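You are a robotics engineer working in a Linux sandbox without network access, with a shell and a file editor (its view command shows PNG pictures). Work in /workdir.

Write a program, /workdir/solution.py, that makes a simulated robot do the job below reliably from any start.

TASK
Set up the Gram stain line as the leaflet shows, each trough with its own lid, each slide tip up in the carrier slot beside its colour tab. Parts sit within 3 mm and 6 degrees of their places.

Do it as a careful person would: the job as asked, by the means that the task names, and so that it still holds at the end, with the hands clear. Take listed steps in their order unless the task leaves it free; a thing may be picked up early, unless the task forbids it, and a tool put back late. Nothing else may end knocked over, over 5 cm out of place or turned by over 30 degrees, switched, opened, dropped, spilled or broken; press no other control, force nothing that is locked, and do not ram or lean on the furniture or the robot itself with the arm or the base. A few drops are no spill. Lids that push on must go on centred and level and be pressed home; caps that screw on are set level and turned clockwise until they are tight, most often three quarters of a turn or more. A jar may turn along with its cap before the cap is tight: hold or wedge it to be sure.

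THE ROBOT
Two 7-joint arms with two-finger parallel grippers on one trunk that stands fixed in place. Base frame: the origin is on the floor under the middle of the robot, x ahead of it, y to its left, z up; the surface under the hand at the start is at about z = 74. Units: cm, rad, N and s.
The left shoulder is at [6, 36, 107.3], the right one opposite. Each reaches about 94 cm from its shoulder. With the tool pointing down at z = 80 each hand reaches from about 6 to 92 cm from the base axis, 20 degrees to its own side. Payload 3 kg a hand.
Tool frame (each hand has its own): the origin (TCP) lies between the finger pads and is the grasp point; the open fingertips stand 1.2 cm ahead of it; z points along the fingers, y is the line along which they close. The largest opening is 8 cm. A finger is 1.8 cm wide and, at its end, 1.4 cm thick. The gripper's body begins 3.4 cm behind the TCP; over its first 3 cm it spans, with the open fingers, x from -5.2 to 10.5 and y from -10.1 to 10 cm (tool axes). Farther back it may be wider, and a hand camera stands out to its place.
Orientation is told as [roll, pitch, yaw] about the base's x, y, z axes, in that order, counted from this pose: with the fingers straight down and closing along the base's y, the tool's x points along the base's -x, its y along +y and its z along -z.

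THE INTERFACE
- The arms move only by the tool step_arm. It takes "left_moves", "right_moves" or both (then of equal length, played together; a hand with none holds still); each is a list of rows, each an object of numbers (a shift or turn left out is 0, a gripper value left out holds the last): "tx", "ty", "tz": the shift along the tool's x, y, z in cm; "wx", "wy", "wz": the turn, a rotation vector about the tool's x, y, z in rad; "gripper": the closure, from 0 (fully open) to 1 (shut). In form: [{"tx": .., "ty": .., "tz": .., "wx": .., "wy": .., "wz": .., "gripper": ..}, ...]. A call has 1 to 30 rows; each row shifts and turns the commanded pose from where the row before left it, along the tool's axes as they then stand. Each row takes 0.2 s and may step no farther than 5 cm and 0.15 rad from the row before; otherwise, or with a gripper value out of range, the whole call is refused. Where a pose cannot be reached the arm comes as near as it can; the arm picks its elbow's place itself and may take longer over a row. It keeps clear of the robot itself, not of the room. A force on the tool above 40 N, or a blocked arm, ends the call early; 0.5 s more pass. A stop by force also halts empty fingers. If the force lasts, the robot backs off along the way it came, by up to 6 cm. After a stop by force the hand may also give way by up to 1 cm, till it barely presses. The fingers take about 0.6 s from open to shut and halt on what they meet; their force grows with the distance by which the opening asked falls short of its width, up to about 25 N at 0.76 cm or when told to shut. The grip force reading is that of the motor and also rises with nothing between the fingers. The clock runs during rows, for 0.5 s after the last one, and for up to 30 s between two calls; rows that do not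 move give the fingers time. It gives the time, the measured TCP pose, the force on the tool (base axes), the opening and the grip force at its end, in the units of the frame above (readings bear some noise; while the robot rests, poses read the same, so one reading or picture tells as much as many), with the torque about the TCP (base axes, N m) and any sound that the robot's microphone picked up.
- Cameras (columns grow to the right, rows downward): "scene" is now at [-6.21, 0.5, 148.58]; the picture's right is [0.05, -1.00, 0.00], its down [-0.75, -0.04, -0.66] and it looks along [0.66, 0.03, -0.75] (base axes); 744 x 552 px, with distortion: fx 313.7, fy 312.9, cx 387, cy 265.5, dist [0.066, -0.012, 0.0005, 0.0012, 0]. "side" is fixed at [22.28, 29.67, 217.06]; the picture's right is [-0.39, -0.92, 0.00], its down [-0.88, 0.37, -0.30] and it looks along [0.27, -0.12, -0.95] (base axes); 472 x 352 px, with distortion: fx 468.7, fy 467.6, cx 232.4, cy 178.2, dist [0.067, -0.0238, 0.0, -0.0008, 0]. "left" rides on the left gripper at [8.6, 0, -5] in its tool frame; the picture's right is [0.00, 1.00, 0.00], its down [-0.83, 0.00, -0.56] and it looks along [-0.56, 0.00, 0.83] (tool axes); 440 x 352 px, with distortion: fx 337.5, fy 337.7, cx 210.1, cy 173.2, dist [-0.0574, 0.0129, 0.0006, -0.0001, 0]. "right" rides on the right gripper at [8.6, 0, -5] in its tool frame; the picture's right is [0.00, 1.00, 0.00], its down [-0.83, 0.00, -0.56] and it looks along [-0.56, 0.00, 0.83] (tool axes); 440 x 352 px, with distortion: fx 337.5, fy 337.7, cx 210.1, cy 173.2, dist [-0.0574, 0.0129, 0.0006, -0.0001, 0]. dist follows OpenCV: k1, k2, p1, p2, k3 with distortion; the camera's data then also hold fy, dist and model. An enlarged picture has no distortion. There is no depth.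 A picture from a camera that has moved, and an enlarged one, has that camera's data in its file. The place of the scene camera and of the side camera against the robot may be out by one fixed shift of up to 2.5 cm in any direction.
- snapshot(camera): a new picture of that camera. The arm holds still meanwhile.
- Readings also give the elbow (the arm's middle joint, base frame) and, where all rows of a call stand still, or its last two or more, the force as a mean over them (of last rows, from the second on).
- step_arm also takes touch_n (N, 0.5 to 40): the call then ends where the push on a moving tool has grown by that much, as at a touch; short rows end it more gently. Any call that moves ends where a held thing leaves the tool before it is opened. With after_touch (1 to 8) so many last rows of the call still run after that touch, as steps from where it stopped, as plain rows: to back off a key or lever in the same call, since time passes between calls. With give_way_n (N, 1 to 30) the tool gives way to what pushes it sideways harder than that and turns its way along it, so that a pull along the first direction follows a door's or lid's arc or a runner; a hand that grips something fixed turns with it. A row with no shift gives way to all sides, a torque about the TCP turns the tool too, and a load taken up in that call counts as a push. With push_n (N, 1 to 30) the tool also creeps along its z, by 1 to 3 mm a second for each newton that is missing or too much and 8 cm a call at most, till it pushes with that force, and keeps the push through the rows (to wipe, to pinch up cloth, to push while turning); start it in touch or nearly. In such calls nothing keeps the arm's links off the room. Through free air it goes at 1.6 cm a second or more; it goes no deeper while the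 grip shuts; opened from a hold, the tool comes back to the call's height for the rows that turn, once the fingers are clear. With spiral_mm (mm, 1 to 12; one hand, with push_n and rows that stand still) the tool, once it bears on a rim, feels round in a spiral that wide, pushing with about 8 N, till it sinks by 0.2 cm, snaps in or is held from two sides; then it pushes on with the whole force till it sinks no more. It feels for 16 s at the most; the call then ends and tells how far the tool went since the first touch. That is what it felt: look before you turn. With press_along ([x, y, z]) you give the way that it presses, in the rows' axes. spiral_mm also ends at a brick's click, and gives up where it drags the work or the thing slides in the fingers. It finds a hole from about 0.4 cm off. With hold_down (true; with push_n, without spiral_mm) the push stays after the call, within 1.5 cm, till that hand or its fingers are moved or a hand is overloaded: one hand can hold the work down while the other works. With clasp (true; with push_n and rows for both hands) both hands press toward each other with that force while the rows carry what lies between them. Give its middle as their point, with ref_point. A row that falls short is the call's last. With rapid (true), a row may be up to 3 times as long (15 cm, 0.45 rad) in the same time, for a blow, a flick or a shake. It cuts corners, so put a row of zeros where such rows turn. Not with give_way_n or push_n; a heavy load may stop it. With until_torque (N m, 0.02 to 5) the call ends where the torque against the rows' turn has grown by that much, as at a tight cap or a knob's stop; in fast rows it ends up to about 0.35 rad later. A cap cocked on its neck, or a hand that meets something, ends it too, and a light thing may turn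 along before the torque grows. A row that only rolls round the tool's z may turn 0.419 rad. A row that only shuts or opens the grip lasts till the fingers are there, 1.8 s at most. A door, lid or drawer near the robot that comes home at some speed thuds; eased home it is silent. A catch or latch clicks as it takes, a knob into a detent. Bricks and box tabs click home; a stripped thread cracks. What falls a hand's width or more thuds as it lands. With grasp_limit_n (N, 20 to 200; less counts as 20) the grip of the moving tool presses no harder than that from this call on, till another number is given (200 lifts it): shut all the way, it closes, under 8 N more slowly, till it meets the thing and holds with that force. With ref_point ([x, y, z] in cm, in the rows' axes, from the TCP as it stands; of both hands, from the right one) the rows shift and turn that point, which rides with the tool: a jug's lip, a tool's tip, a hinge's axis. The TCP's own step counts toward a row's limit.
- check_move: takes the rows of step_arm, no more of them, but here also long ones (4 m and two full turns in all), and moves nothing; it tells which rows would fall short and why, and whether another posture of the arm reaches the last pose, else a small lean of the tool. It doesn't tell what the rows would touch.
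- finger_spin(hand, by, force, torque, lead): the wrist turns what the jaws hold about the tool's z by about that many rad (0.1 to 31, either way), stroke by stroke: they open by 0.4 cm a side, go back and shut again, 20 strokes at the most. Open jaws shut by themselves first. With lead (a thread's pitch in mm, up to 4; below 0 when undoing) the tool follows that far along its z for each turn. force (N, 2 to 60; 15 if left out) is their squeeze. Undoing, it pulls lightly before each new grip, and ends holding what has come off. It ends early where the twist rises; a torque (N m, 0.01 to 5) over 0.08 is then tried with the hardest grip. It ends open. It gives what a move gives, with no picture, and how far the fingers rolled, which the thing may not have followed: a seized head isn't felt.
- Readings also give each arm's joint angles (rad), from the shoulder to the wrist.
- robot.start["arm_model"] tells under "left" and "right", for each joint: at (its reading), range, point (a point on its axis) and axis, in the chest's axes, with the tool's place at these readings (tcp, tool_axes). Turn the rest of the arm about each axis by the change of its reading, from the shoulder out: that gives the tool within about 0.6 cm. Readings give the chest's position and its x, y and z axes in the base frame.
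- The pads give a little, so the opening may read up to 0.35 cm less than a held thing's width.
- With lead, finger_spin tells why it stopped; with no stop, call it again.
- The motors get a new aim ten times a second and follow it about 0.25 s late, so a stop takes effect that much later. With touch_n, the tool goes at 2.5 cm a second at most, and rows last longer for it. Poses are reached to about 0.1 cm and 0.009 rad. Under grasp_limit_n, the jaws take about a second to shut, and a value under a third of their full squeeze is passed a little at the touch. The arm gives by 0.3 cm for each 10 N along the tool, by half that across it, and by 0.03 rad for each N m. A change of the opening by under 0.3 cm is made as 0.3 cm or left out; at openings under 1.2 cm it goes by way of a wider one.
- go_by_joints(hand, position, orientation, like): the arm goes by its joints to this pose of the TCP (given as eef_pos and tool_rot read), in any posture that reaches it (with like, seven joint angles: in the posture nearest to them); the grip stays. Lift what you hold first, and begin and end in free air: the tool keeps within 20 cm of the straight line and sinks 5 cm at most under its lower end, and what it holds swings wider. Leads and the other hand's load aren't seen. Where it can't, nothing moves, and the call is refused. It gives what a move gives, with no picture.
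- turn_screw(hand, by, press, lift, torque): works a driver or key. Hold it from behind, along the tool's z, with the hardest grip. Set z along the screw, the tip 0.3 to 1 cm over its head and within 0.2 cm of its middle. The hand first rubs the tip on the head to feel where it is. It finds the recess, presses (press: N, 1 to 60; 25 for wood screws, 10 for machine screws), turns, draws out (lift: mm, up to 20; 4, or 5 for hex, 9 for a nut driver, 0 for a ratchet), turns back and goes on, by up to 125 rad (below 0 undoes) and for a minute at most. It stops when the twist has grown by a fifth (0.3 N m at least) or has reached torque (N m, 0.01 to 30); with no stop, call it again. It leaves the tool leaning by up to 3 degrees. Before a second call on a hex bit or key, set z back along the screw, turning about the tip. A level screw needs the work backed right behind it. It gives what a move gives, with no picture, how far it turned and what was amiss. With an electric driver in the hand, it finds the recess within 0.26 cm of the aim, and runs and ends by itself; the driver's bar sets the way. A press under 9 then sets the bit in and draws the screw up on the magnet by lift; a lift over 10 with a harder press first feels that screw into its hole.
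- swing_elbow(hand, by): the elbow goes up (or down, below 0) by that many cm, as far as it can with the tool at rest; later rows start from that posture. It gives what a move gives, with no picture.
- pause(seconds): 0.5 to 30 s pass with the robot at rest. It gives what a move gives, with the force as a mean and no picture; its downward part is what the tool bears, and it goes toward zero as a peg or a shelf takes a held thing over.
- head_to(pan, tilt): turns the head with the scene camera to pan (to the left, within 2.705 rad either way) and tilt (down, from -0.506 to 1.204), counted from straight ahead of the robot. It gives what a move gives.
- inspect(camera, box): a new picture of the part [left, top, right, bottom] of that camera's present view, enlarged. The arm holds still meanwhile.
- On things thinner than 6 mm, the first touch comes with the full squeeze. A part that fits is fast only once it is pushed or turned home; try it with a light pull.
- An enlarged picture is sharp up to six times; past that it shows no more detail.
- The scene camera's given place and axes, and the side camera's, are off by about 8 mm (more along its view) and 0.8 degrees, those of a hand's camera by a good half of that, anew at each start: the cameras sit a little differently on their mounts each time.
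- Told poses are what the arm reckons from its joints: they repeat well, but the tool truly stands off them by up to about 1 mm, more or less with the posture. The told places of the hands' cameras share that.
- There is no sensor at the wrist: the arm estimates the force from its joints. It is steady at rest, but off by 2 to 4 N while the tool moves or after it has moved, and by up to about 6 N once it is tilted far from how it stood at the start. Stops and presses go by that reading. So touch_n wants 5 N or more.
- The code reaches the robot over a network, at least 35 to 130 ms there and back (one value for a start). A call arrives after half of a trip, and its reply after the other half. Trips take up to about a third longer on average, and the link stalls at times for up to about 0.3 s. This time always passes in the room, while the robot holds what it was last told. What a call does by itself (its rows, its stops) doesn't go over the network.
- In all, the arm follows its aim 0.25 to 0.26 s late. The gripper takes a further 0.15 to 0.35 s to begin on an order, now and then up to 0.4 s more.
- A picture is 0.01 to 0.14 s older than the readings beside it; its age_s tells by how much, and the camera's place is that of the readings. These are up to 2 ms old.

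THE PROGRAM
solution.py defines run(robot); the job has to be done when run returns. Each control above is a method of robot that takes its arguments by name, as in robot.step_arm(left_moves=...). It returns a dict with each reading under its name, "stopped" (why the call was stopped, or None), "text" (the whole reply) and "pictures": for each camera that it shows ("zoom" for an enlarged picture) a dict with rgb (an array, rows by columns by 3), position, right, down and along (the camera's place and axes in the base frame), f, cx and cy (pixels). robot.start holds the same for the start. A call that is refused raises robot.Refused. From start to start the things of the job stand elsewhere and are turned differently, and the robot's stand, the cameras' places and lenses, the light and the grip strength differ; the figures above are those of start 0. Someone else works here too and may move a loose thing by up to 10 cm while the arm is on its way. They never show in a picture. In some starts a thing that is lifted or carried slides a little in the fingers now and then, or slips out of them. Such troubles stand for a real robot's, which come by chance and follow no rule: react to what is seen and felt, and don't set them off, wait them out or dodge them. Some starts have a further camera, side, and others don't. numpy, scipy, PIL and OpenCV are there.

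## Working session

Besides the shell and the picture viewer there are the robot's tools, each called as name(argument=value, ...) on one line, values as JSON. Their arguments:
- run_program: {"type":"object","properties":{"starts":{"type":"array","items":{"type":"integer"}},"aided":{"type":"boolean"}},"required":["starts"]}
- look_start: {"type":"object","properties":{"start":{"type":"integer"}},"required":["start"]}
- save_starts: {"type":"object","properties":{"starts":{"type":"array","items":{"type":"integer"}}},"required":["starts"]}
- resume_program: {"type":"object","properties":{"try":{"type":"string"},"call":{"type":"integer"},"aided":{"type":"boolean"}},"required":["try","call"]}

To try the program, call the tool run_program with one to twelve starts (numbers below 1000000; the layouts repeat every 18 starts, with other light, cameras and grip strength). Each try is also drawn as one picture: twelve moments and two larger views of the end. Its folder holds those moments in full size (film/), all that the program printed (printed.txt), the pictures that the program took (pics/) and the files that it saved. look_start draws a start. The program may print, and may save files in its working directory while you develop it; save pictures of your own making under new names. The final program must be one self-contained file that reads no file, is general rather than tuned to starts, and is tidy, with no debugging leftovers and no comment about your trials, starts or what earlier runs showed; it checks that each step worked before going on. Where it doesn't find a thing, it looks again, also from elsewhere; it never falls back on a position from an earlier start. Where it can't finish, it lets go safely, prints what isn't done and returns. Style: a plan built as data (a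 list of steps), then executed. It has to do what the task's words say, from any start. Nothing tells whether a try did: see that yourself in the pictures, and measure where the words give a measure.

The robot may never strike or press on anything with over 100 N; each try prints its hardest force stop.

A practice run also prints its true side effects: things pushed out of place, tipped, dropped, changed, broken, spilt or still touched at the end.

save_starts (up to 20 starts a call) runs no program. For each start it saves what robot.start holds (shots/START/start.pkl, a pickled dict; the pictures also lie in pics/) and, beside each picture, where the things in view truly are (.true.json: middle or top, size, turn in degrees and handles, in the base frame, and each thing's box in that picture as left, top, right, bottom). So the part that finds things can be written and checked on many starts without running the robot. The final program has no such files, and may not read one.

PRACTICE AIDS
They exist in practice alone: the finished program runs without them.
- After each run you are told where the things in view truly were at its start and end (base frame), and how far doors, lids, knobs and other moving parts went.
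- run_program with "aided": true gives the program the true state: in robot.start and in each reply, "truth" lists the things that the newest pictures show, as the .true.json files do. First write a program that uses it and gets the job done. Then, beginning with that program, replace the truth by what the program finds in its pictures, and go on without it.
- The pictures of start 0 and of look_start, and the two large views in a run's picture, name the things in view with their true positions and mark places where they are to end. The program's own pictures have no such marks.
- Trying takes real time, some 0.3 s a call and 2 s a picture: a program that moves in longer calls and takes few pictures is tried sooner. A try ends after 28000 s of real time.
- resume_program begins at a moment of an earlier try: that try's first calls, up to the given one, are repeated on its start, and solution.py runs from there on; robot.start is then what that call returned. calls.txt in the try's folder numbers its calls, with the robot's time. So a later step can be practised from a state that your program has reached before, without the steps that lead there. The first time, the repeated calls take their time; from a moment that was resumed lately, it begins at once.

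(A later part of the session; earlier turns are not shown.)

```bash
cd /workdir; cat src/c_vision.py; cat devtail.py
```

```text
# ---------------------------------------------------------------- seeing

# Hue (degrees), its tolerance and the least saturation, once the bench has been balanced to grey.
HUES = {"red": (1, 11, 0.4), "brown": (27, 13, 0.3), "purple": (270, 28, 0.25), "teal": (188, 22, 0.25),
        "green": (135, 32, 0.3), "pink": (331, 20, 0.2), "blue": (225, 20, 0.3), "yellow": (47, 11, 0.4),
        "orange": (22, 11, 0.45)}
# Brightness and two colour differences, the latter weighted up because shading leaves them alone.
CONTRAST_AXES = np.array([[0.33, 0.34, 0.33], [1.2, 0, -1.2], [0.8, -1.6, 0.8]], np.float32)

# An edge is faint if the same colour lies on both its sides. `worth` is how much each point counts.
Outline = namedtuple("Outline", "points alongs outwards colours faint worth")


def likeness(rgb, colour):
    """How well balanced pixels (the bench is 1, 1, 1) agree with a colour, from 0 to 1."""
    high, low, light = rgb.max(-1), rgb.min(-1), rgb.mean(-1)
    saturation = (high - low) / (high + 0.06)
    if colour == "black":
        return ramp(light, 0.68, 0.45) * ramp(saturation, 0.4, 0.22)
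    warmth = (rgb[..., 0] - rgb[..., 2]) / (light + 0.06)
    if colour == "white":
        return ramp(warmth, 0.015, 0.06) * ramp(saturation, 0.3, 0.2) * ramp(light, 0.35, 0.55)
    if colour == "paper":
        return ramp(warmth, 0.055, 0.09)
    if colour == "label":
        return ramp(saturation, 0.35, 0.2) * ramp(light, 0.3, 0.45)
    if colour == "glass":
        return ramp(light, 0.3, 0.45)
    hue = cv2.cvtColor(rgb.reshape(-1, 1, 3), cv2.COLOR_RGB2HSV)[:, 0, 0].reshape(light.shape)
    middle, tolerance, least = HUES[colour]
    off = np.abs(wrap(hue - middle, 360))
    return ramp(off, 1.4 * tolerance, 0.8 * tolerance) * ramp(saturation, 0.6 * least, least)


def contrast(first, second):
    """The difference between two colours, as a share of their brightness."""
    return np.linalg.norm((first - second) @ CONTRAST_AXES.T, axis=-1) / ((first + second).mean(-1) / 2 + 0.25)


def camera_pose(picture):
    axes = np.column_stack([picture["right"], picture["down"], picture["along"]])
    return pose(picture["position"], Rotation.from_matrix(axes).as_rotvec())


class View:
    """A picture, balanced so that the bench is grey, and the camera that took it."""

    def __init__(self, picture, correction, bench_colour):
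        self.told = camera_pose(picture)
        self.pose = self.told @ correction
        self.focal = np.array([picture["f"], picture.get("fy", picture["f"])])
        self.centre = np.array([picture["cx"], picture["cy"]])
        self.distortion = np.array(picture.get("dist", np.zeros(5)), float)
        self.rgb = (picture["rgb"] / np.asarray(bench_colour)).astype(np.float32)
        self.size = np.array(self.rgb.shape[1::-1])
        self.things = []
        self.blurred = {}

    def project(self, points, frame=None):
        """The pixels of points given in the base frame, or in `frame` as seen from the camera."""
        seen = apply(inv(self.pose) if frame is None else frame, points)
        plane = np.clip(seen[..., :2] / np.maximum(seen[..., 2:], 1e-3), -2, 2)
        x, y = plane[..., 0], plane[..., 1]
        k1, k2, p1, p2, k3 = self.distortion
        r = np.minimum(x * x + y * y, 2.5)
        gain = 1 + r * (k1 + r * (k2 + r * k3))
        bent = [x * gain + 2 * p1 * x * y + p2 * (r + 2 * x * x), y * gain + p1 * (r + 2 * y * y) + 2 * p2 * x * y]
        return np.stack(bent, -1) * self.focal + self.centre

    def contains(self, pixels, border=3):
        return ((pixels >= border) & (pixels <= self.size - 1 - border)).all(-1)

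    def pixel_size(self, point):
        return float(np.linalg.norm(point - self.pose[:3, 3]) / self.focal[0])

    def sample(self, pixels, blur):
        """The colours of the blurred picture at these pixels."""
        blur = round(blur * 5) / 5
        if blur not in self.blurred:
            self.blurred[blur] = cv2.GaussianBlur(self.rgb, (0, 0), blur)
        spots = np.asarray(pixels, np.float32).reshape(-1, 2)
        padded = np.resize(spots, (len(spots) // 1024 + 1, 1024, 2))
        values = cv2.remap(self.blurred[blur], padded, None, cv2.INTER_LINEAR, borderMode=cv2.BORDER_REPLICATE)
        return values.reshape(-1, 3)[:len(spots)].reshape(pixels.shape[:-1] + (3,))

    def hindrances(self, points, beside, owner):
        """Which points on a shape's edges lie behind other known things, and which have one of its colour beside."""
        hidden, merged = np.zeros((2, len(points)), bool)
        for shape, place in self.things:
            if shape is not owner:
                local = inv(place)
                eye = apply(local, self.pose[:3, 3])
                hidden |= shape.cast(eye, apply(local, points), 0.08)[0] < 0.985
                if shape.colour == owner.colour and shape is not RACK_PLATE:
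                    merged |= shape.cast(eye, apply(local, beside))[0] < (9 if owner.creased else 1.06)
        return hidden, merged

    def silhouette(self, shape, place, level, middle, half, cell):
        """A map of the level plane round `middle`, with ones where the shape covers it as seen from the camera."""
        eye, corners = self.pose[:3, 3], apply(place, shape.corners)
        spots = eye[:2] + (corners[..., :2] - eye[:2]) * (eye[2] - level) / np.maximum(eye[2] - corners[..., 2:], 1)
        count = int(round(half / cell))
        mask = np.zeros((2 * count + 1, 2 * count + 1), np.uint8)
        for polygon in ((spots - middle)[..., ::-1] / cell + count).clip(-9999, 9999):
            cv2.fillConvexPoly(mask, cv2.convexHull((16 * polygon).astype(np.int32)), 1, shift=4)
        return mask


def match(view, shape, place, reach, yaws, cell=0.4, wary=True):
    """Shifts a shape by up to `reach` and turns it by each yaw till its colour fills its silhouette and ends there.

    If wary, it leaves out known things of that colour. Returns the best pose and its score, which is 1 at the most.
    """
    colour, middle, level = shape.colour, place[:2, 3], place[2, 3]
    eye, top = view.pose[:3, 3], apply(place, shape.corners)[..., 2].max()
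    stretch = max(1, (eye[2] - level) / max(eye[2] - top, 5))
    half = stretch * np.linalg.norm(apply(place, shape.corners)[..., :2] - middle, axis=-1).max() + 3 * cell
    half = cell * np.ceil((half + (stretch - 1) * np.linalg.norm(middle - eye[:2])) / cell)
    axis = span(reach + half, cell)
    ground = np.stack(np.broadcast_arrays(middle[0] + axis[:, None], middle[1] + axis, level), -1)
    pixels = view.project(ground)
    blur = max(0.6, 0.3 * cell / view.pixel_size(place[:3, 3]))
    fill = (likeness(view.sample(pixels, blur), colour) * view.contains(pixels, 0)).astype(np.float32)
    for other, other_place in view.things if wary else ():
        if other is not shape and (colour in other.colours or other is LEAFLET):
            fill *= 1 - view.silhouette(other, other_place, level, middle, axis[-1], cell)
    best = (place, 0.0)
    for yaw in yaws if fill.sum() * cell ** 2 > 12 else ():
        turned = pose(place[:3, 3]) @ pose(turn=(0, 0, yaw)) @ pose(turn=turn_of(place))
        inside = view.silhouette(shape, turned, level, middle, half, cell)
        band = cv2.dilate(inside, np.ones((5, 5), np.uint8)) - inside
        scores = cv2.matchTemplate(fill, (inside / inside.sum() - band / band.sum()).astype(np.float32), cv2.TM_CCORR)
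        if scores.max() > best[1]:
            shift = (np.array(np.unravel_index(scores.argmax(), scores.shape)) - len(scores) // 2) * cell
            best = (pose((*shift, 0)) @ turned, float(scores.max()))
    return best


def outline(view, shape, place):
    """The points of a shape's edges that show in this view, in the shape's frame."""
    eye = apply(inv(place), view.pose[:3, 3])
    rays = unit(shape.points - eye)
    facing = np.array([(rays * shape.firsts).sum(1), (rays * shape.seconds).sum(1)])
    creased = shape.creased and view.pixel_size(place[:3, 3]) < 0.1
    creases = creased & (facing < -0.15).all(0) & (shape.radii < 0.2) & (shape.tints == shape.colour)
    keep = np.flatnonzero(creases | (facing.prod(0) < 0))
    corners, alongs, radii = shape.points[keep], shape.alongs[keep], shape.radii[keep, None]
    creases, colours, away = creases[keep], shape.tints[keep], shape.firsts[keep] + shape.seconds[keep]
    outwards = unit(np.cross(alongs, rays[keep]))
    outwards *= np.where((outwards * away).sum(1, keepdims=True) < 0, -1, 1)
    beside = corners + outwards * max(0.04, 2 * view.pixel_size(place[:3, 3]))
    reach, struck = shape.cast(eye, beside)
    covered = shape.cast(eye, corners, -0.04)[0] < 0.995
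    points = corners + radii * (np.where(creases[:, None], unit(away), outwards) - away)
    world = apply(place, points)
    hidden, merged = view.hindrances(world, apply(place, beside), shape)
    faint = creases | merged | np.isfinite(reach) & (shape.colours[struck] == colours)
    shown = ~covered & ~hidden & view.contains(view.project(world)) & (creased | ~faint)
    # The points of one edge err together, so that a long edge counts no more than eight points do.
    edges = shape.edges[keep]
    worth = np.where(faint, 0.3, 1) / np.maximum(((edges == edges[:, None]) & shown).sum(1) / 8, 1)
    return Outline(*(field[shown] for field in (points, alongs, outwards, colours, faint, worth)))


def edge_normals(view, line, seen):
    """The pixels of an outline and the unit vectors in the picture that point out of it."""
    pixels = view.project(line.points, seen)
    along = unit(view.project(line.points + 0.02 * line.alongs, seen) - pixels)
    normals = along[:, ::-1] * [1, -1]
    outward = view.project(line.points + 0.02 * line.outwards, seen) - pixels
    return pixels, normals * np.where((normals * outward).sum(1) < 0, -1, 1)[:, None]


def plausibility(line, inner, outer):
    """How far what is seen on the two sides of an outline suits the colours that should lie there."""
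    result = np.zeros(inner.shape[:-1], np.float32)
    for colour in set(line.colours):
        own = line.colours == colour
        within, beyond = likeness(inner[own], colour), likeness(outer[own], colour)
        doubt = {"white": 0.5, "glass": 0.0}.get(colour, 0.85)
        if colour == "black":
            doubt *= ramp(outer[own].mean(-1) / (inner[own].mean(-1) + 0.02), 1.5, 1.15)
        result[own] = np.where(line.faint[own, None], 0.1 + 0.45 * (within + beyond),
                               (0.1 + 0.9 * within) * (1 - doubt * beyond))
    return result


def rate(view, shape, place, trials, slack, most=120):
    """Rates trial poses near `place` from 0 to 1, by the edges found within `slack` pixels of their outline."""
    line = outline(view, shape, place)
    if len(line.points) < 8:
        return np.zeros(len(trials))
    line = Outline(*(field[::len(line.points) // most + 1] for field in line))
    camera = inv(view.pose)
    normals = edge_normals(view, line, camera @ place)[1][:, None, :]
    moved = np.einsum("tij,nj->nti", trials[:, :3, :3], line.points) + trials[:, :3, 3]
    pixels = view.project(moved, camera)
    inner, outer = (view.sample(pixels + side * slack * normals, max(0.8, 0.45 * slack)) for side in (-1, 1))
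    step = contrast(inner, outer)
    clear = np.where(np.isin(line.colours, ("white", "glass")) | line.faint, 0.08, 0.35)[:, None]
    evidence = step / (step + 0.3 * clear) * plausibility(line, inner, outer)
    return line.worth @ (evidence * view.contains(pixels, 0)) / line.worth.sum()


def narrow_down(views, shape, locate, spread, rounds=4):
    """A rough search for the parameters, expected within `spread` of zero, that `locate` turns into a shape's pose."""
    random = np.random.default_rng(0)
    best = np.zeros(len(spread))
    for width, slack in zip(np.geomspace(1.2, 0.6 / rounds, rounds), np.geomspace(7 + rounds / 2, 3, rounds)):
        trials = np.vstack([best, best + width * np.asarray(spread) * random.standard_normal((300, len(spread)))])
        places = np.array([locate(trial) for trial in trials])
        scores = np.mean([rate(view, shape, places[0], places, slack) for view in views], 0)
        best = trials[(scores - 0.004 * ((trials / np.maximum(spread, 1e-6)) ** 2).sum(1)).argmax()]
    return best


def find_edges(view, line, seen, reach):
    """Looks across an outline for the true edge: its pixels, the normals and a weight for each."""
    pixels, normals = edge_normals(view, line, seen)
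    offsets = span(reach + 1, 0.5)
    across = pixels[:, None] + offsets[:, None] * normals[:, None]
    lengthwise = span(3, 1)[:, None] * (normals[:, ::-1] * [1, -1])[:, None]
    profile = view.sample(across[:, :, None] + lengthwise[:, None], 0.6).mean(2)
    change = np.linalg.norm((profile[:, 2:] - profile[:, :-2]) @ CONTRAST_AXES.T, axis=-1)
    strength = change / (profile.mean((1, 2))[:, None] + 0.25)
    spots, offsets = across[:, 2:-2], offsets[2:-2]
    before, here, after = strength[:, :-2], strength[:, 1:-1], strength[:, 2:]
    suits = plausibility(line, *(view.sample(spots + side * normals[:, None], 0.8) for side in (-2.2, 2.2)))
    merit = (here > before) * (here >= after) * np.sqrt(here) * suits * np.exp(-0.5 * (offsets / reach) ** 2)
    best = (np.arange(len(pixels)), merit.argmax(1))
    fraction = 0.5 * (after[best] - before[best]) / np.maximum(2 * here[best] - after[best] - before[best], 1e-6)
    found = pixels + (offsets[best[1]] + 0.5 * np.clip(fraction, -0.5, 0.5))[:, None] * normals
    weights = ramp(here[best], 0.008, 0.03) * ramp(suits[best], 0.03, 0.3) * (merit[best] > 0)
    return found, normals, weights * view.contains(found)


def fit(sights, spread, reaches=(5, 3, 2), start=None):
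    """Finds the parameters that lay outlines on edges.

    A sight is (view, shape, locate); locate(parameters) gives the poses of the camera and of the shape.
    The parameters are expected within `spread` of zero. Returns them, and for each sight the share of
    its outline that lies on an edge.
    """
    spread = np.asarray(spread, float)
    free = np.flatnonzero(spread)
    values = np.zeros(len(spread)) if start is None else np.array(start, float)

    def misses(parameters):
        parts = []
        for (view, _, locate), (line, found, normals, _) in zip(sights, matches):
            camera, place = locate(parameters)
            parts.append(((view.project(line.points, inv(camera) @ place) - found) * normals).sum(1))
        return parts

    for reach in reaches:
        matches = []
        for view, shape, locate in sights:
            camera, place = locate(values)
            line = outline(view, shape, view.pose @ inv(camera) @ place)
            edges = (find_edges(view, line, inv(camera) @ place, reach) if len(line.points)
                     else (np.zeros((0, 2)), np.zeros((0, 2)), np.zeros(0)))
            matches.append((line, *edges))
        trust = np.concatenate([weights * line.worth for line, _, _, weights in matches])
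        for scale in (0.5 * reach, 0.35 * reach, 0.25 * reach, 0.25 * reach):
            miss = np.concatenate(misses(values))
            slopes = np.column_stack([(np.concatenate(misses(values + 1e-4 * np.eye(len(spread))[k])) - miss) / 1e-4
                                      for k in free])
            weighted = slopes.T * (0.5 * trust / (1 + (miss / scale) ** 2))
            stiffness = 1 / spread[free] ** 2
            values[free] -= np.linalg.solve(weighted @ slopes + np.diag(stiffness),
                                            weighted @ miss + stiffness * values[free])
    shares = [float(line.worth @ (weights * (np.abs(miss) < 1.4 + 1.2 * line.faint)) / max(line.worth.sum(), 10))
              for (line, _, _, weights), miss in zip(matches, misses(values))]
    return values, shares


def settle(view, shape, place, spread, reaches=(4, 3, 2), pivot=None):
    """Fits a shape that is within `spread` of a pose, along the axes of the pivot (by default level ones).

    Returns its pose and the share of its outline that fits.
    """
    pivot = flat(*place[:3, 3], yaw_of(place)) if pivot is None else pivot
    offset = inv(pivot) @ place
    values, shares = fit([(view, shape, lambda v: (view.pose, pivot @ nudge(v) @ offset))], spread, reaches)
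    return pivot @ nudge(values) @ offset, shares[0]


def track(view, shape, place, spread, pivot=None):
    """As settle, for a shape whose outline may lie many pixels off."""
    pivot = flat(*place[:3, 3], yaw_of(place)) if pivot is None else pivot
    offset = inv(pivot) @ place
    sights = [(view, shape, lambda v: (view.pose, pivot @ nudge(v) @ offset))]
    values, shares = fit(sights, spread)
    if shares[0] < 0.85:
        start = narrow_down([view], shape, lambda v: pivot @ nudge(v) @ offset, spread)
        far_values, far_shares = fit(sights, spread, start=start)
        if far_shares[0] > shares[0] + 0.12:
            values, shares = far_values, far_shares
    return pivot @ nudge(values) @ offset, shares[0]


def displacement(view, shape, first, second):
    """How many pixels the outline of a shape moves across itself between two poses, at its 15 % that move most."""
    line, camera = outline(view, shape, second), inv(view.pose)
    pixels, normals = edge_normals(view, line, camera @ second)
    return np.quantile(np.abs(((view.project(line.points, camera @ first) - pixels) * normals).sum(1)), 0.85)


def read_colours(view, patches, names):
    """Shares out the colour names among patches of points. Returns them in that order, and the poorest likeness."""
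    table = np.array([[likeness(view.sample(view.project(patch), 1.0), name).mean() for name in names]
                      for patch in patches])
    rows, columns = linear_sum_assignment(-table)
    return [names[column] for column in columns], table[rows, columns].min()


def search(view, shape, places, reach, cell=0.5):
    """Looks for a shape within `reach` of the poses, turned any way. Returns the best pose and its merit."""
    half_turn = np.arange(12) * np.pi / 12
    leads = sorted((match(view, shape, place, reach, half_turn, cell) for place in places), key=lambda m: -m[1])
    best = (None, 0.0)
    for place, score in leads[:3]:
        if score > 0.25:
            place, score = match(view, shape, place, 1.5, span(0.2, 0.04), 0.25)
            place, share = settle(view, shape, place, (0.4, 0.4, 0, 0, 0, 0.05), (6, 4, 2))
            best = max(best, (place, score * share), key=lambda m: m[1])
    return best


def align(views, shape, place, spread, rounds=0):
    """Fits a shape to several views, with a spread along the base's axes.

    Returns its pose and its merit: the share of the outline that fits, less if the colour within is wrong.
    """
    pivot = pose((place @ shape.middle)[:3, 3])
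    offset = inv(pivot) @ place
    start = narrow_down(views, shape, lambda v: pivot @ nudge(v) @ offset, spread, rounds) if rounds else None
    values, shares = fit([(view, shape, lambda v, view=view: (view.pose, pivot @ nudge(v) @ offset)) for view in views],
                         spread, (8, 5, 3, 2), start)
    place = pivot @ nudge(values) @ offset
    worths = [outline(view, shape, place).worth.sum() + 1e-6 for view in views]
    body = shape.blocks[-1]
    points = apply(place, body.low + (body.high - body.low) * list(itertools.product((0.15, 0.4, 0.6, 0.85), repeat=3)))
    fills = [0.5]
    for view in views:
        pixels = view.project(points)
        shown = view.contains(pixels) & ~view.hindrances(points, points, shape)[0]
        fills += list(likeness(view.sample(pixels, 1.0), shape.colour)[shown])
    return place, float(np.dot(shares, worths) / max(sum(worths), 40) * ramp(np.mean(fills), 0.1, 0.6))


def unevenness(views, shape, place):
    """How much detail the top face of a shape shows, as a mouth or slots do; None if it is not seen."""
    half = shape.size[:2] / 2 - 0.25
    points = apply(place, [(x, y, shape.size[2]) for x in span(half[0], 0.1) for y in span(half[1], 0.1)])
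    results = []
    for view in views:
        pixels = view.project(points)
        shown = view.contains(pixels) & ~view.hindrances(points, points, shape)[0]
        if unit(view.pose[:3, 3] - points.mean(0)) @ place[:3, 2] > 0.3 and shown.mean() > 0.4:
            fine, coarse = (view.sample(pixels[shown], blur) for blur in (1.0, 2.4))
            results.append(contrast(fine, coarse).mean())
    return max(results, default=None)


def line_up(view, carrier, place):
    """Shifts and turns a carrier within its play till the dark chamfers inside both its walls lie where they show."""
    moves = np.array(list(itertools.product(span(0.4, 0.02), span(0.04, 0.008))))
    trials = [place @ flat(0, y, 0, yaw) for y, yaw in moves]
    stripes = np.array([[[(x, side * (CHAMFER + aside), carrier.size[2]) for x in span(4.8, 0.15)] for side in (-1, 1)]
                        for aside in (0, -0.2, 0.2)])
    points = apply(place, stripes[0]).reshape(-1, 3)
    shown = view.contains(view.project(points)) & ~view.hindrances(points, points, carrier)[0]
    pixels = view.project(np.stack([apply(trial, stripes) for trial in trials], 1))
    dark, inner, outer = view.sample(pixels, 0.8).mean(-1)
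    darkness = (1 - dark / np.minimum(inner, outer).clip(0.05)).clip(-0.3, 0.3) * shown.reshape(2, -1).all(0)
    return trials[(darkness.mean(2).min(1) - moves ** 2 @ (0.02, 4)).argmax()]




# ================================================================ dev hooks
import pickle as _pk, os as _os, time as _tm, traceback as _tb
from PIL import Image as _I, ImageDraw as _D
np.set_printoptions(precision=2, suppress=True, linewidth=200)
_S = dict(n=0, clock=0, pic=0, t0=_tm.time(), rec=[])
def _log(*a):
    with open('log.txt', 'a') as f: print('%5.1f' % _S['clock'], *a, file=f)
def _pp(T):
    if T is None: return 'None'
    e = Rotation.from_matrix(T[:3, :3]).as_euler('xyz'); return '[%.2f %.2f %.2f|%.3f %.3f %.3f]' % (*T[:3, 3], *e)
def _true(p):
    c = p.step.colour; t = _S.get('T', {}).get({'trough': c + ' stain trough', 'lid': c + ' trough lid', 'drip pan': 'drip pan', 'carrier': 'slide carrier', 'slide': c + '-tipped slide'}[p.step.kind])
    return 'TRUE %s yaw %s tilt %s z %s' % (t['centre'], t.get('yaw'), t.get('tilt'), t.get('foot_top_z')) if t else ''
class _Proxy:
    def __init__(s, r): s._r = r; s.start = r.start; s.Refused = r.Refused
    def __getattr__(s, name):
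        def call(**kw):
            rep = getattr(s._r, name)(**kw); _S['n'] += 1
            _S['clock'] = rep.get('clock', _S['clock'])
            if _S['clock'] > 2500 or _tm.time() - _S['t0'] > 4000: raise SystemError('dev budget')
            for t in rep.get('truth', ()): _S.setdefault('T', {})[t['name']] = t
            with open('rec.pk', 'ab') as f: _pk.dump((name, kw, rep), f)
            if name == 'step_arm':
                h = 'left' if 'left_moves' in kw else 'right'
                _log('  #%d' % _S['n'], h[0], len(kw[h + '_moves']), {k: v for k, v in kw.items() if 'moves' not in k} or '', rep[h + '_eef_pos'], rep[h + '_tool_rot'], 'F', rep[h + '_force'], 'o', rep[h + '_opening'], (rep['stopped'] or '').split('): ')[-1][:32], [k + str(v)[:80] for k, v in rep.items() if 'out of reach' in k] or '', [str(v) for k, v in rep.items() if 'sound' in k or 'hear' in k] or '')
            elif name == 'go_by_joints': _log('  #%d UNWIND' % _S['n'], rep[kw['hand'] + '_joint angles'], rep['stopped'])
            elif name == 'swing_elbow': _log('  #%d swing' % _S['n'], rep[kw['hand'] + '_elbow'], rep[kw['hand'] + '_joint angles'])
            elif name == 'check_move' and 'short' in rep['text']: _log('  #%d check' % _S['n'], rep['text'])
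            return rep
        return call
def _draw(view, items, tag):
    im = np.clip(view.rgb * 150, 0, 255); I = _I.fromarray((255 * (im / 255) ** 0.8).astype(np.uint8)); d = _D.Draw(I)
    for sh, pl in items:
        line = outline(view, sh, pl)
        if len(line.points):
            for u, v in view.project(apply(pl, line.points)): d.point([u + .5, v + .5], fill=(0, 255, 0))
    if view.size[0] == 440: I = I.rotate(180)
    _D.Draw(I).text((2, 2), '%d %s' % (_S['n'], tag), fill=(255, 255, 0)); _os.makedirs('ov', exist_ok=True)
    _S['pic'] += 1; I.save('ov/%03d_%03d_%s.jpg' % (_S['n'], _S['pic'], tag), quality=88)
_track, _settle, _fit, _align = track, settle, fit, align
def track(view, shape, place, spread, pivot=None):
    r = _track(view, shape, place, spread, pivot); pv = flat(*place[:3, 3], yaw_of(place)) if pivot is None else pivot
    _log('    track', shape.colour, _pp(inv(pv) @ r[0] @ inv(place) @ pv), '%.2f' % r[1]); _draw(view, [(shape, r[0])], 'track'); return r
def settle(view, shape, place, spread, reaches=(4, 3, 2), pivot=None):
    r = _settle(view, shape, place, spread, reaches, pivot)
    if view.size[0] == 440 or len(shape.blocks) > 5 or spread[0] == 0.15: _log('    settle', shape.colour, _pp(r[0]), '%.2f' % r[1]); _draw(view, [(shape, r[0])], 'settle')
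    return r
def fit(sights, spread, reaches=(5, 3, 2), start=None):
    r = _fit(sights, spread, reaches, start)
    if len(spread) != 6 or spread[0] == 1.5: _log('    fit', np.array2string(r[0], precision=3), np.array(r[1]))
    return r
def _tag(job, sh):
    for n in ('RACK', 'RACK_PLATE', 'STAND', 'LEAFLET'):
        if sh is globals()[n]: return n
    for k, p in job.parts.items():
        if p.shape is sh: return k
    return float(2 * abs(sh.highs[0, 1]))
def _dumpview(job, v): return dict({k: getattr(v, k) for k in ('told', 'pose', 'focal', 'centre', 'distortion', 'size')}, rgb=v.rgb.astype(np.float16), things=[(_tag(job, sh), pl) for sh, pl in v.things])
def _truth(p):
    c = p.step.colour; return _S.get('T', {}).get({'trough': c + ' stain trough', 'lid': c + ' trough lid', 'drip pan': 'drip pan', 'carrier': 'slide carrier', 'slide': c + '-tipped slide'}[p.step.kind])
_identify = Scene.identify
def identify(self, views, part, target, guesses):
    t = _tm.process_time(); r = _identify(self, views, part, target, guesses)
    _pk.dump(dict(views=[_dumpview(self, v) for v in views], key=(part.step.kind, part.step.colour), target=target, guesses=guesses, truth=_truth(part), result=r, rack=self.rack), open('id_%03d.pk' % _S['n'], 'wb'))
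    _log('IDENT', part.name, len(views), 'target', target, r is not None and ((r @ part.shape.middle)[:3, 3], 'tilt %.0f' % np.degrees(tilt_of(r))), _true(part), '(%.0fs)' % (_tm.process_time() - t))
    return r
Scene.identify = identify
def _wrap(cls, name, show=None):
    f = getattr(cls, name)
    def g(self, *a, **k):
        t = _tm.process_time(); r = f(self, *a, **k)
        _log(name, *[x.name for x in a if hasattr(x, 'name')], show(self, r, *a) if show else '', '(%.1fs)' % (_tm.process_time() - t)); return r
    setattr(cls, name, g)
_wrap(Scene, 'find_rack', lambda s, r: _pp(s.rack)); _wrap(Scene, 'calibrate', lambda s, r, h: (_pp(s.rack), h.camera.bench_colour))
_wrap(Scene, 'find_stand', lambda s, r: (r, _pp(s.stand), _pp(s.leaflet)))
_wrap(Scene, 'survey', lambda s, r: [p.name for p in s.parts.values() if p.lost]); _wrap(Scene, 'find_again', lambda s, r, *a: _pp(r)); _wrap(Job, 'review', lambda s, r: [p.name for p in s.parts.values() if not p.seated]); _wrap(Job, 'free_spots', lambda s, r, *a: len(r))
_wrap(Job, 'choose', lambda s, r, *a: r and (r.hand.name, r.grip.width, _pp(r.goal @ r.grip.tcp @ DOWN), _pp(a[0].place @ r.grip.tcp @ DOWN)))
_wrap(Job, 'inspect_seat', lambda s, r, v, p: (p.seated, _pp(p.place))); _wrap(Job, 'detour'); _wrap(Job, 'recover')
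_wrap(Job, 'pick', lambda s, r, p, t: (r, _pp(t.hand.refuge), _true(p))); _wrap(Job, 'check_hold', lambda s, r, h: (_pp(h.aim @ h.held), _true(h.load)))
_wrap(Job, 'release', lambda s, r, h, p: (_pp(p.place), _true(p)))
CHAOS = 0
if CHAOS:
    _carry = Job.carry
    def carry(self, hand, goal):
        part = hand.load; rng = _S.setdefault('rng', np.random.default_rng(int(abs(self.robot.start['left_eef_pos'][0]) * 1000)))
        if not hasattr(part, 'dropped') and not part.is_slide:
            part.dropped = True
            if rng.random() < {'trough': .6, 'lid': .25, 'drip pan': .6, 'carrier': .9}[part.step.kind]:
                a, b = self.route(hand, hand.aim, goal @ inv(hand.held), hand.load, hand.held)
                d = np.linalg.norm(a[:2, 3] - b[:2, 3]); f = min(rng.uniform(2, 16) / d, .85)
                ca, cb = hand.coordinates(a), hand.coordinates(b)
                c = ca + f * (cb - ca); c[2] += 1; c[3:5] += rng.uniform(-1, 1, 2) * (.45, .2) * (part.step.kind != 'lid'); e = c + (cb - ca) * min(7 / d, 1 - f) * (1, 1, 0, 0, 0, 1)
                hand.move([a, leaning_pose(c)], 3.5)
                try: hand.play(hand.leg(hand.aim, leaning_pose(e), 3.5) + [leaning_pose(e)], opening=min(8, hand.opening + 1.5))
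                except Trouble: pass
                hand.grip(0)
                _log('CHAOS', part.name); raise Trouble('dropped on purpose')
        return _carry(self, hand, goal)
    Job.carry = carry
    _plan = make_plan
    _do = Job.do_step
    def do_step(self, part):
        if part.is_slide: part.seated = True; part.shape = Shape([block(.01, .01, 0, .01)] + slide_shape('blue').blocks) if 0 else part.shape
        else: _do(self, part)
    Job.do_step = do_step
_run = run
def run(robot):
    _pk.dump(robot.start, open('rec.pk', 'wb'))
    try: _run(_Proxy(robot))
    except Exception: print(_tb.format_exc()); _log(_tb.format_exc())
    print('clock', _S['clock'], 'real %.0f' % (_tm.time() - _S['t0']), 'calls', _S['n'])
```

```bash
cd /workdir; ls runs | tail -40; grep -n "slide" runs/040_start112/log.txt | head -40
```

```text
030_start87
030_start88
030_start89
030_start90
030_start91
031_start100
031_start101
031_start102
031_start103
031_start92
031_start93
031_start94
031_start95
031_start96
031_start97
031_start98
031_start99
032_start3
032_start96
033_start96
034_start10
034_start14
034_start5
035_start10
036_start10
037_start5
038_start14
039_start104
039_start105
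039_start106
039_start107
039_start108
039_start109
039_start110
039_start111
039_start112
039_start113
039_start114
039_start115
040_start112
297:385.5 choose white slide ('right', 2.6, '[63.95 -20.12 82.36|0.000 -0.000 0.002]', '[72.42 -14.42 81.96|0.000 0.000 0.002]') (0.3s)
303:395.6 pick white slide (True, '[72.41 -14.42 74.70|-0.005 -0.064 -0.000]', 'TRUE [72.3, -14.4, 78.6] yaw -90.0 tilt 2 z [74.8, 82.4]') (0.5s)
314:409.2 release right white slide ('[63.89 -20.09 75.26|-0.001 0.002 0.002]', 'TRUE [64.0, -20.0, 79.1] yaw -90.0 tilt 1 z [75.3, 82.9]') (0.0s)
317:409.2 inspect_seat white slide (True, '[63.95 -20.11 75.21|0.000 0.000 0.010]') (0.8s)
318:409.2 choose orange slide ('right', 2.6, '[62.45 -20.12 82.44|0.000 -0.100 0.010]', '[72.38 2.38 82.04|0.000 -0.100 0.002]') (0.3s)
324:419.1 pick orange slide (True, '[72.53 2.38 74.68|0.000 -0.005 -0.000]', 'TRUE [72.5, 2.5, 78.6] yaw -90.0 tilt 2 z [74.8, 82.4]') (0.8s)
373:472.5 release right orange slide ('[72.50 2.37 74.70|0.003 -0.003 0.005]', 'TRUE [72.6, 2.5, 78.6] yaw -90.0 tilt 3 z [74.8, 82.4]') (0.0s)
374:472.5 recover right orange slide  (0.3s)
382:504.1 choose yellow slide ('right', 2.6, '[60.95 -20.12 82.36|0.000 0.000 -0.022]', '[72.39 -3.22 81.96|0.000 0.000 0.002]') (0.6s)
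388:515.0 pick yellow slide (True, '[72.47 -3.21 74.69|0.000 -0.070 0.004]', 'TRUE [72.3, -3.2, 78.6] yaw -90.0 tilt 2 z [74.8, 82.4]') (0.8s)
```

```bash
cd /workdir; awk '/#20[5-9]|#21|#22|#23|#24/{p=1} /#250/{p=0} p' runs/040_start112/log.txt | sed -n '/#208/,$p' | cut -c1-220 | head -120
```

```text
385.5   #208 r 7  [54.48, -20.17, 86.19] [0.004, -0.197, 0.002] F [-0.7, -0.3, -1.6] o 4.36   
385.5 release right black carrier ('[60.17 -20.14 74.76|0.004 0.004 0.003]', 'TRUE [60.2, -20.1, 76.6] yaw -90.0 tilt 0 z [74.9, 78.3]') (0.0s)
385.5     fit [-0.045  0.029 -0.078  0.001] [0.87 0.   0.   0.41 1.   0.97]
385.5     track black [-0.03 -0.00 -0.02|0.000 0.004 -0.002] 0.92
385.5     settle black [60.66 -20.13 75.64|-0.000 -0.178 -0.001] 0.55
385.5     settle black [59.42 -20.05 75.66|0.003 0.161 -0.004] 0.69
385.5     settle black [59.91 -18.97 75.68|0.537 0.010 0.003] 0.58
385.5     settle black [60.07 -21.03 75.53|-0.533 0.026 0.005] 0.44
385.5 inspect_seat black carrier (True, '[60.20 -20.12 74.81|0.000 0.000 0.002]') (1.4s)
385.5 choose white slide ('right', 2.6, '[63.95 -20.12 82.36|0.000 -0.000 0.002]', '[72.42 -14.42 81.96|0.000 0.000 0.002]') (0.3s)
389.6   #211 r 8  [72.33, -14.4, 90.0] [0.005, 0.004, 0.003] F [-1.8, -0.9, 0.0] o 3.74   
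389.6     track white [-0.14 0.01 -0.04|-0.005 -0.037 -0.002] 0.88
394.0   #214 r 17 {'touch_n': 7.0} [72.0, -14.43, 81.89] [-0.007, -0.039, 0.004] F [-0.8, 0.0, 0.6] o 3.74   
395.6   #215 r 1 {'grasp_limit_n': 20} [71.99, -14.43, 81.96] [-0.007, -0.039, 0.004] F [-1.0, 0.5, 1.0] o 2.55   
395.6     track white [0.14 -0.01 -0.08|-0.001 -0.027 -0.001] 0.95
395.6 pick white slide (True, '[72.41 -14.42 74.70|-0.005 -0.064 -0.000]', 'TRUE [72.3, -14.4, 78.6] yaw -90.0 tilt 2 z [74.8, 82.4]') (0.5s)
398.7   #217 r 10  [64.01, -20.2, 87.25] [-0.004, 0.026, 0.005] F [0.2, 1.8, -0.3] o 2.55   
398.7     track white [0.03 0.01 -0.02|0.002 0.014 -0.000] 0.92
398.7 check_hold right ('[63.94 -20.17 80.01|-0.003 0.001 0.001]', 'TRUE [64.0, -20.2, 83.9] yaw -90.0 tilt 1 z [80.1, 87.7]') (0.2s)
400.3   #219 r 4 {'touch_n': 7.0} [64.03, -20.2, 86.17] [0.005, 0.024, 0.005] F [-0.7, -1.0, 1.6] o 2.55   
400.3     track white [0.03 0.01 -0.02|0.002 0.014 -0.000] 0.90
400.3 check_hold right ('[63.99 -20.11 78.91|0.006 -0.001 0.001]', 'TRUE [64.1, -20.1, 82.8] yaw -90.0 tilt 1 z [79.0, 86.6]') (0.2s)
400.3     fit [-0.069  0.037 -0.04  -0.001] [0.83 0.   0.   0.   0.8  1.  ]
406.2   #221 r 20 {'touch_n': 7.0} [64.0, -20.08, 82.49] [-0.003, 0.026, 0.005] F [-0.8, 0.4, 2.7] o 2.55 the force on the tool changed by  
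407.2   #222 r 1  [64.0, -20.09, 82.48] [-0.003, 0.026, 0.005] F [-0.8, 0.4, 1.8] o 3.74   
409.2   #223 r 7  [64.2, -20.05, 90.47] [-0.003, 0.026, 0.005] F [-1.0, 0.2, -0.8] o 3.74   
409.2 release right white slide ('[63.89 -20.09 75.26|-0.001 0.002 0.002]', 'TRUE [64.0, -20.0, 79.1] yaw -90.0 tilt 1 z [75.3, 82.9]') (0.0s)
409.2     fit [-0.061  0.027 -0.008 -0.   ] [0.81 0.   0.   0.74 0.8  1.  ]
409.2     track white [0.00 0.02 -0.01|-0.002 0.031 -0.002] 0.88
409.2 inspect_seat white slide (True, '[63.95 -20.11 75.21|0.000 0.000 0.010]') (0.8s)
409.2 choose orange slide ('right', 2.6, '[62.45 -20.12 82.44|0.000 -0.100 0.010]', '[72.38 2.38 82.04|0.000 -0.100 0.002]') (0.3s)
412.9   #226 r 9  [71.59, 2.35, 90.04] [0.0, -0.096, -0.004] F [-2.1, -1.9, -0.6] o 3.74   
412.9     track orange [0.03 -0.01 -0.03|0.001 0.016 -0.003] 0.93
417.7   #229 r 17 {'touch_n': 7.0} [72.49, 2.36, 82.02] [0.0, -0.086, 0.005] F [-1.1, 0.3, 0.1] o 3.74   
419.1   #230 r 1 {'grasp_limit_n': 20} [72.48, 2.36, 82.0] [0.0, -0.086, 0.005] F [-1.4, 0.6, 0.6] o 2.55   
419.1     track orange [0.12 0.01 -0.10|-0.001 -0.021 -0.000] 0.98
419.1 pick orange slide (True, '[72.53 2.38 74.68|0.000 -0.005 -0.000]', 'TRUE [72.5, 2.5, 78.6] yaw -90.0 tilt 2 z [74.8, 82.4]') (0.8s)
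423.4   #232 r 16  [62.43, -20.09, 91.28] [0.003, -0.082, 0.016] F [-0.8, 0.7, 0.5] o 2.55   
423.4     track orange [0.00 0.00 -0.01|0.000 0.026 -0.000] 0.98
423.4 check_hold right ('[62.44 -20.02 83.91|0.003 -0.001 0.012]', 'TRUE [62.5, -20.0, 87.8] yaw -89.0 tilt 3 z [84.0, 91.6]') (0.6s)
427.1   #234 r 12 {'touch_n': 7.0} [62.44, -20.23, 86.28] [0.003, -0.082, 0.016] F [-1.9, -0.1, 1.6] o 2.55   
427.1     track orange [-0.01 0.00 -0.00|0.001 0.029 0.000] 0.96
427.1 check_hold right ('[62.44 -20.17 78.95|0.004 -0.001 0.011]', 'TRUE [62.5, -20.2, 82.8] yaw -90.0 tilt 3 z [79.0, 86.6]') (0.1s)
427.1     fit [-0.091  0.042 -0.045 -0.001] [0.82 0.   0.   0.   0.8  0.99]
430.4   #236 r 20 {'touch_n': 7.0} [62.36, -20.07, 85.46] [-0.006, -0.08, -0.002] F [-0.2, -0.1, 0.7] o 2.55 the force on the tool changed by  
431.8   #237 r 4  [62.38, -20.07, 86.22] [-0.005, -0.082, -0.002] F [-0.1, -0.4, -1.4] o 2.55   
431.8     track orange [-0.02 0.00 0.00|0.000 0.033 0.000] 0.81
431.8 check_hold right ('[62.40 -20.08 78.91|-0.005 -0.001 -0.006]', 'TRUE [62.4, -20.1, 82.8] yaw -91.0 tilt 3 z [79.0, 86.6]') (0.5s)
431.8     fit [-0.076  0.028 -0.041 -0.   ] [0.88 0.   0.   0.   0.8  1.  ]
437.1   #239 r 20 {'touch_n': 7.0} [62.35, -20.16, 83.34] [0.003, -0.079, -0.002] F [0.4, 1.0, -0.3] o 2.55 the force on the tool changed by  
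438.9   #240 r 6  [62.29, -20.14, 86.19] [0.003, -0.077, -0.002] F [-1.6, 0.7, -2.4] o 2.55   
438.9     track orange [0.01 0.01 0.00|-0.000 0.025 0.001] 0.99
438.9 check_hold right ('[62.30 -20.09 78.88|0.004 0.004 -0.006]', 'TRUE [62.4, -20.1, 82.7] yaw -90.0 tilt 3 z [78.9, 86.5]') (0.1s)
438.9     fit [-0.075  0.031 -0.031 -0.   ] [0.84 0.   0.   0.   0.8  0.91]
441.6   #242 r 20 {'touch_n': 7.0} [62.33, -20.29, 85.7] [0.003, -0.085, -0.028] F [-1.2, 0.3, -0.2] o 2.55 the force on the tool changed by  
443.0   #243 r 4  [62.35, -20.25, 86.2] [0.003, -0.085, -0.028] F [-1.2, -0.3, -2.2] o 2.55   
443.0     track orange [0.00 0.00 -0.01|0.000 0.022 0.000] 0.99
443.0 check_hold right ('[62.40 -20.20 78.90|0.003 -0.005 -0.032]', 'TRUE [62.5, -20.2, 82.7] yaw -92.0 tilt 2 z [78.9, 86.5]') (0.1s)
443.0     fit [-0.085  0.033 -0.025 -0.   ] [0.84 0.   0.   0.   0.8  0.69]
445.2   #245 r 4  [62.33, -19.71, 86.21] [-0.004, -0.078, 0.044] F [-1.1, -1.0, 0.0] o 2.55   
445.2     track orange [0.01 -0.00 -0.01|0.001 0.023 -0.000] 0.96
445.2 check_hold right ('[62.34 -19.71 78.88|-0.004 0.002 0.039]', 'TRUE [62.4, -19.7, 82.7] yaw -88.0 tilt 2 z [78.9, 86.5]') (0.1s)
445.2     fit [-0.106  0.03  -0.024 -0.   ] [0.8  0.   0.   0.3  0.8  0.68]
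447.4   #247 r 4  [62.3, -20.09, 86.21] [-0.004, -0.078, 0.044] F [-1.7, 1.6, -0.9] o 2.55   
447.4     track orange [0.01 -0.00 -0.01|0.000 0.023 -0.000] 0.94
447.4 check_hold right ('[62.28 -20.10 78.88|-0.004 0.002 0.039]', 'TRUE [62.4, -20.1, 82.7] yaw -88.0 tilt 2 z [78.9, 86.5]') (0.1s)
447.4     fit [-0.083  0.035 -0.037 -0.001] [0.8  0.   0.   0.   0.8  0.89]
450.3   #249 r 20 {'touch_n': 7.0} [62.4, -20.1, 85.74] [0.005, -0.08, 0.052] F [-1.2, 0.5, 1.1] o 2.55 the force on the tool changed by  
```

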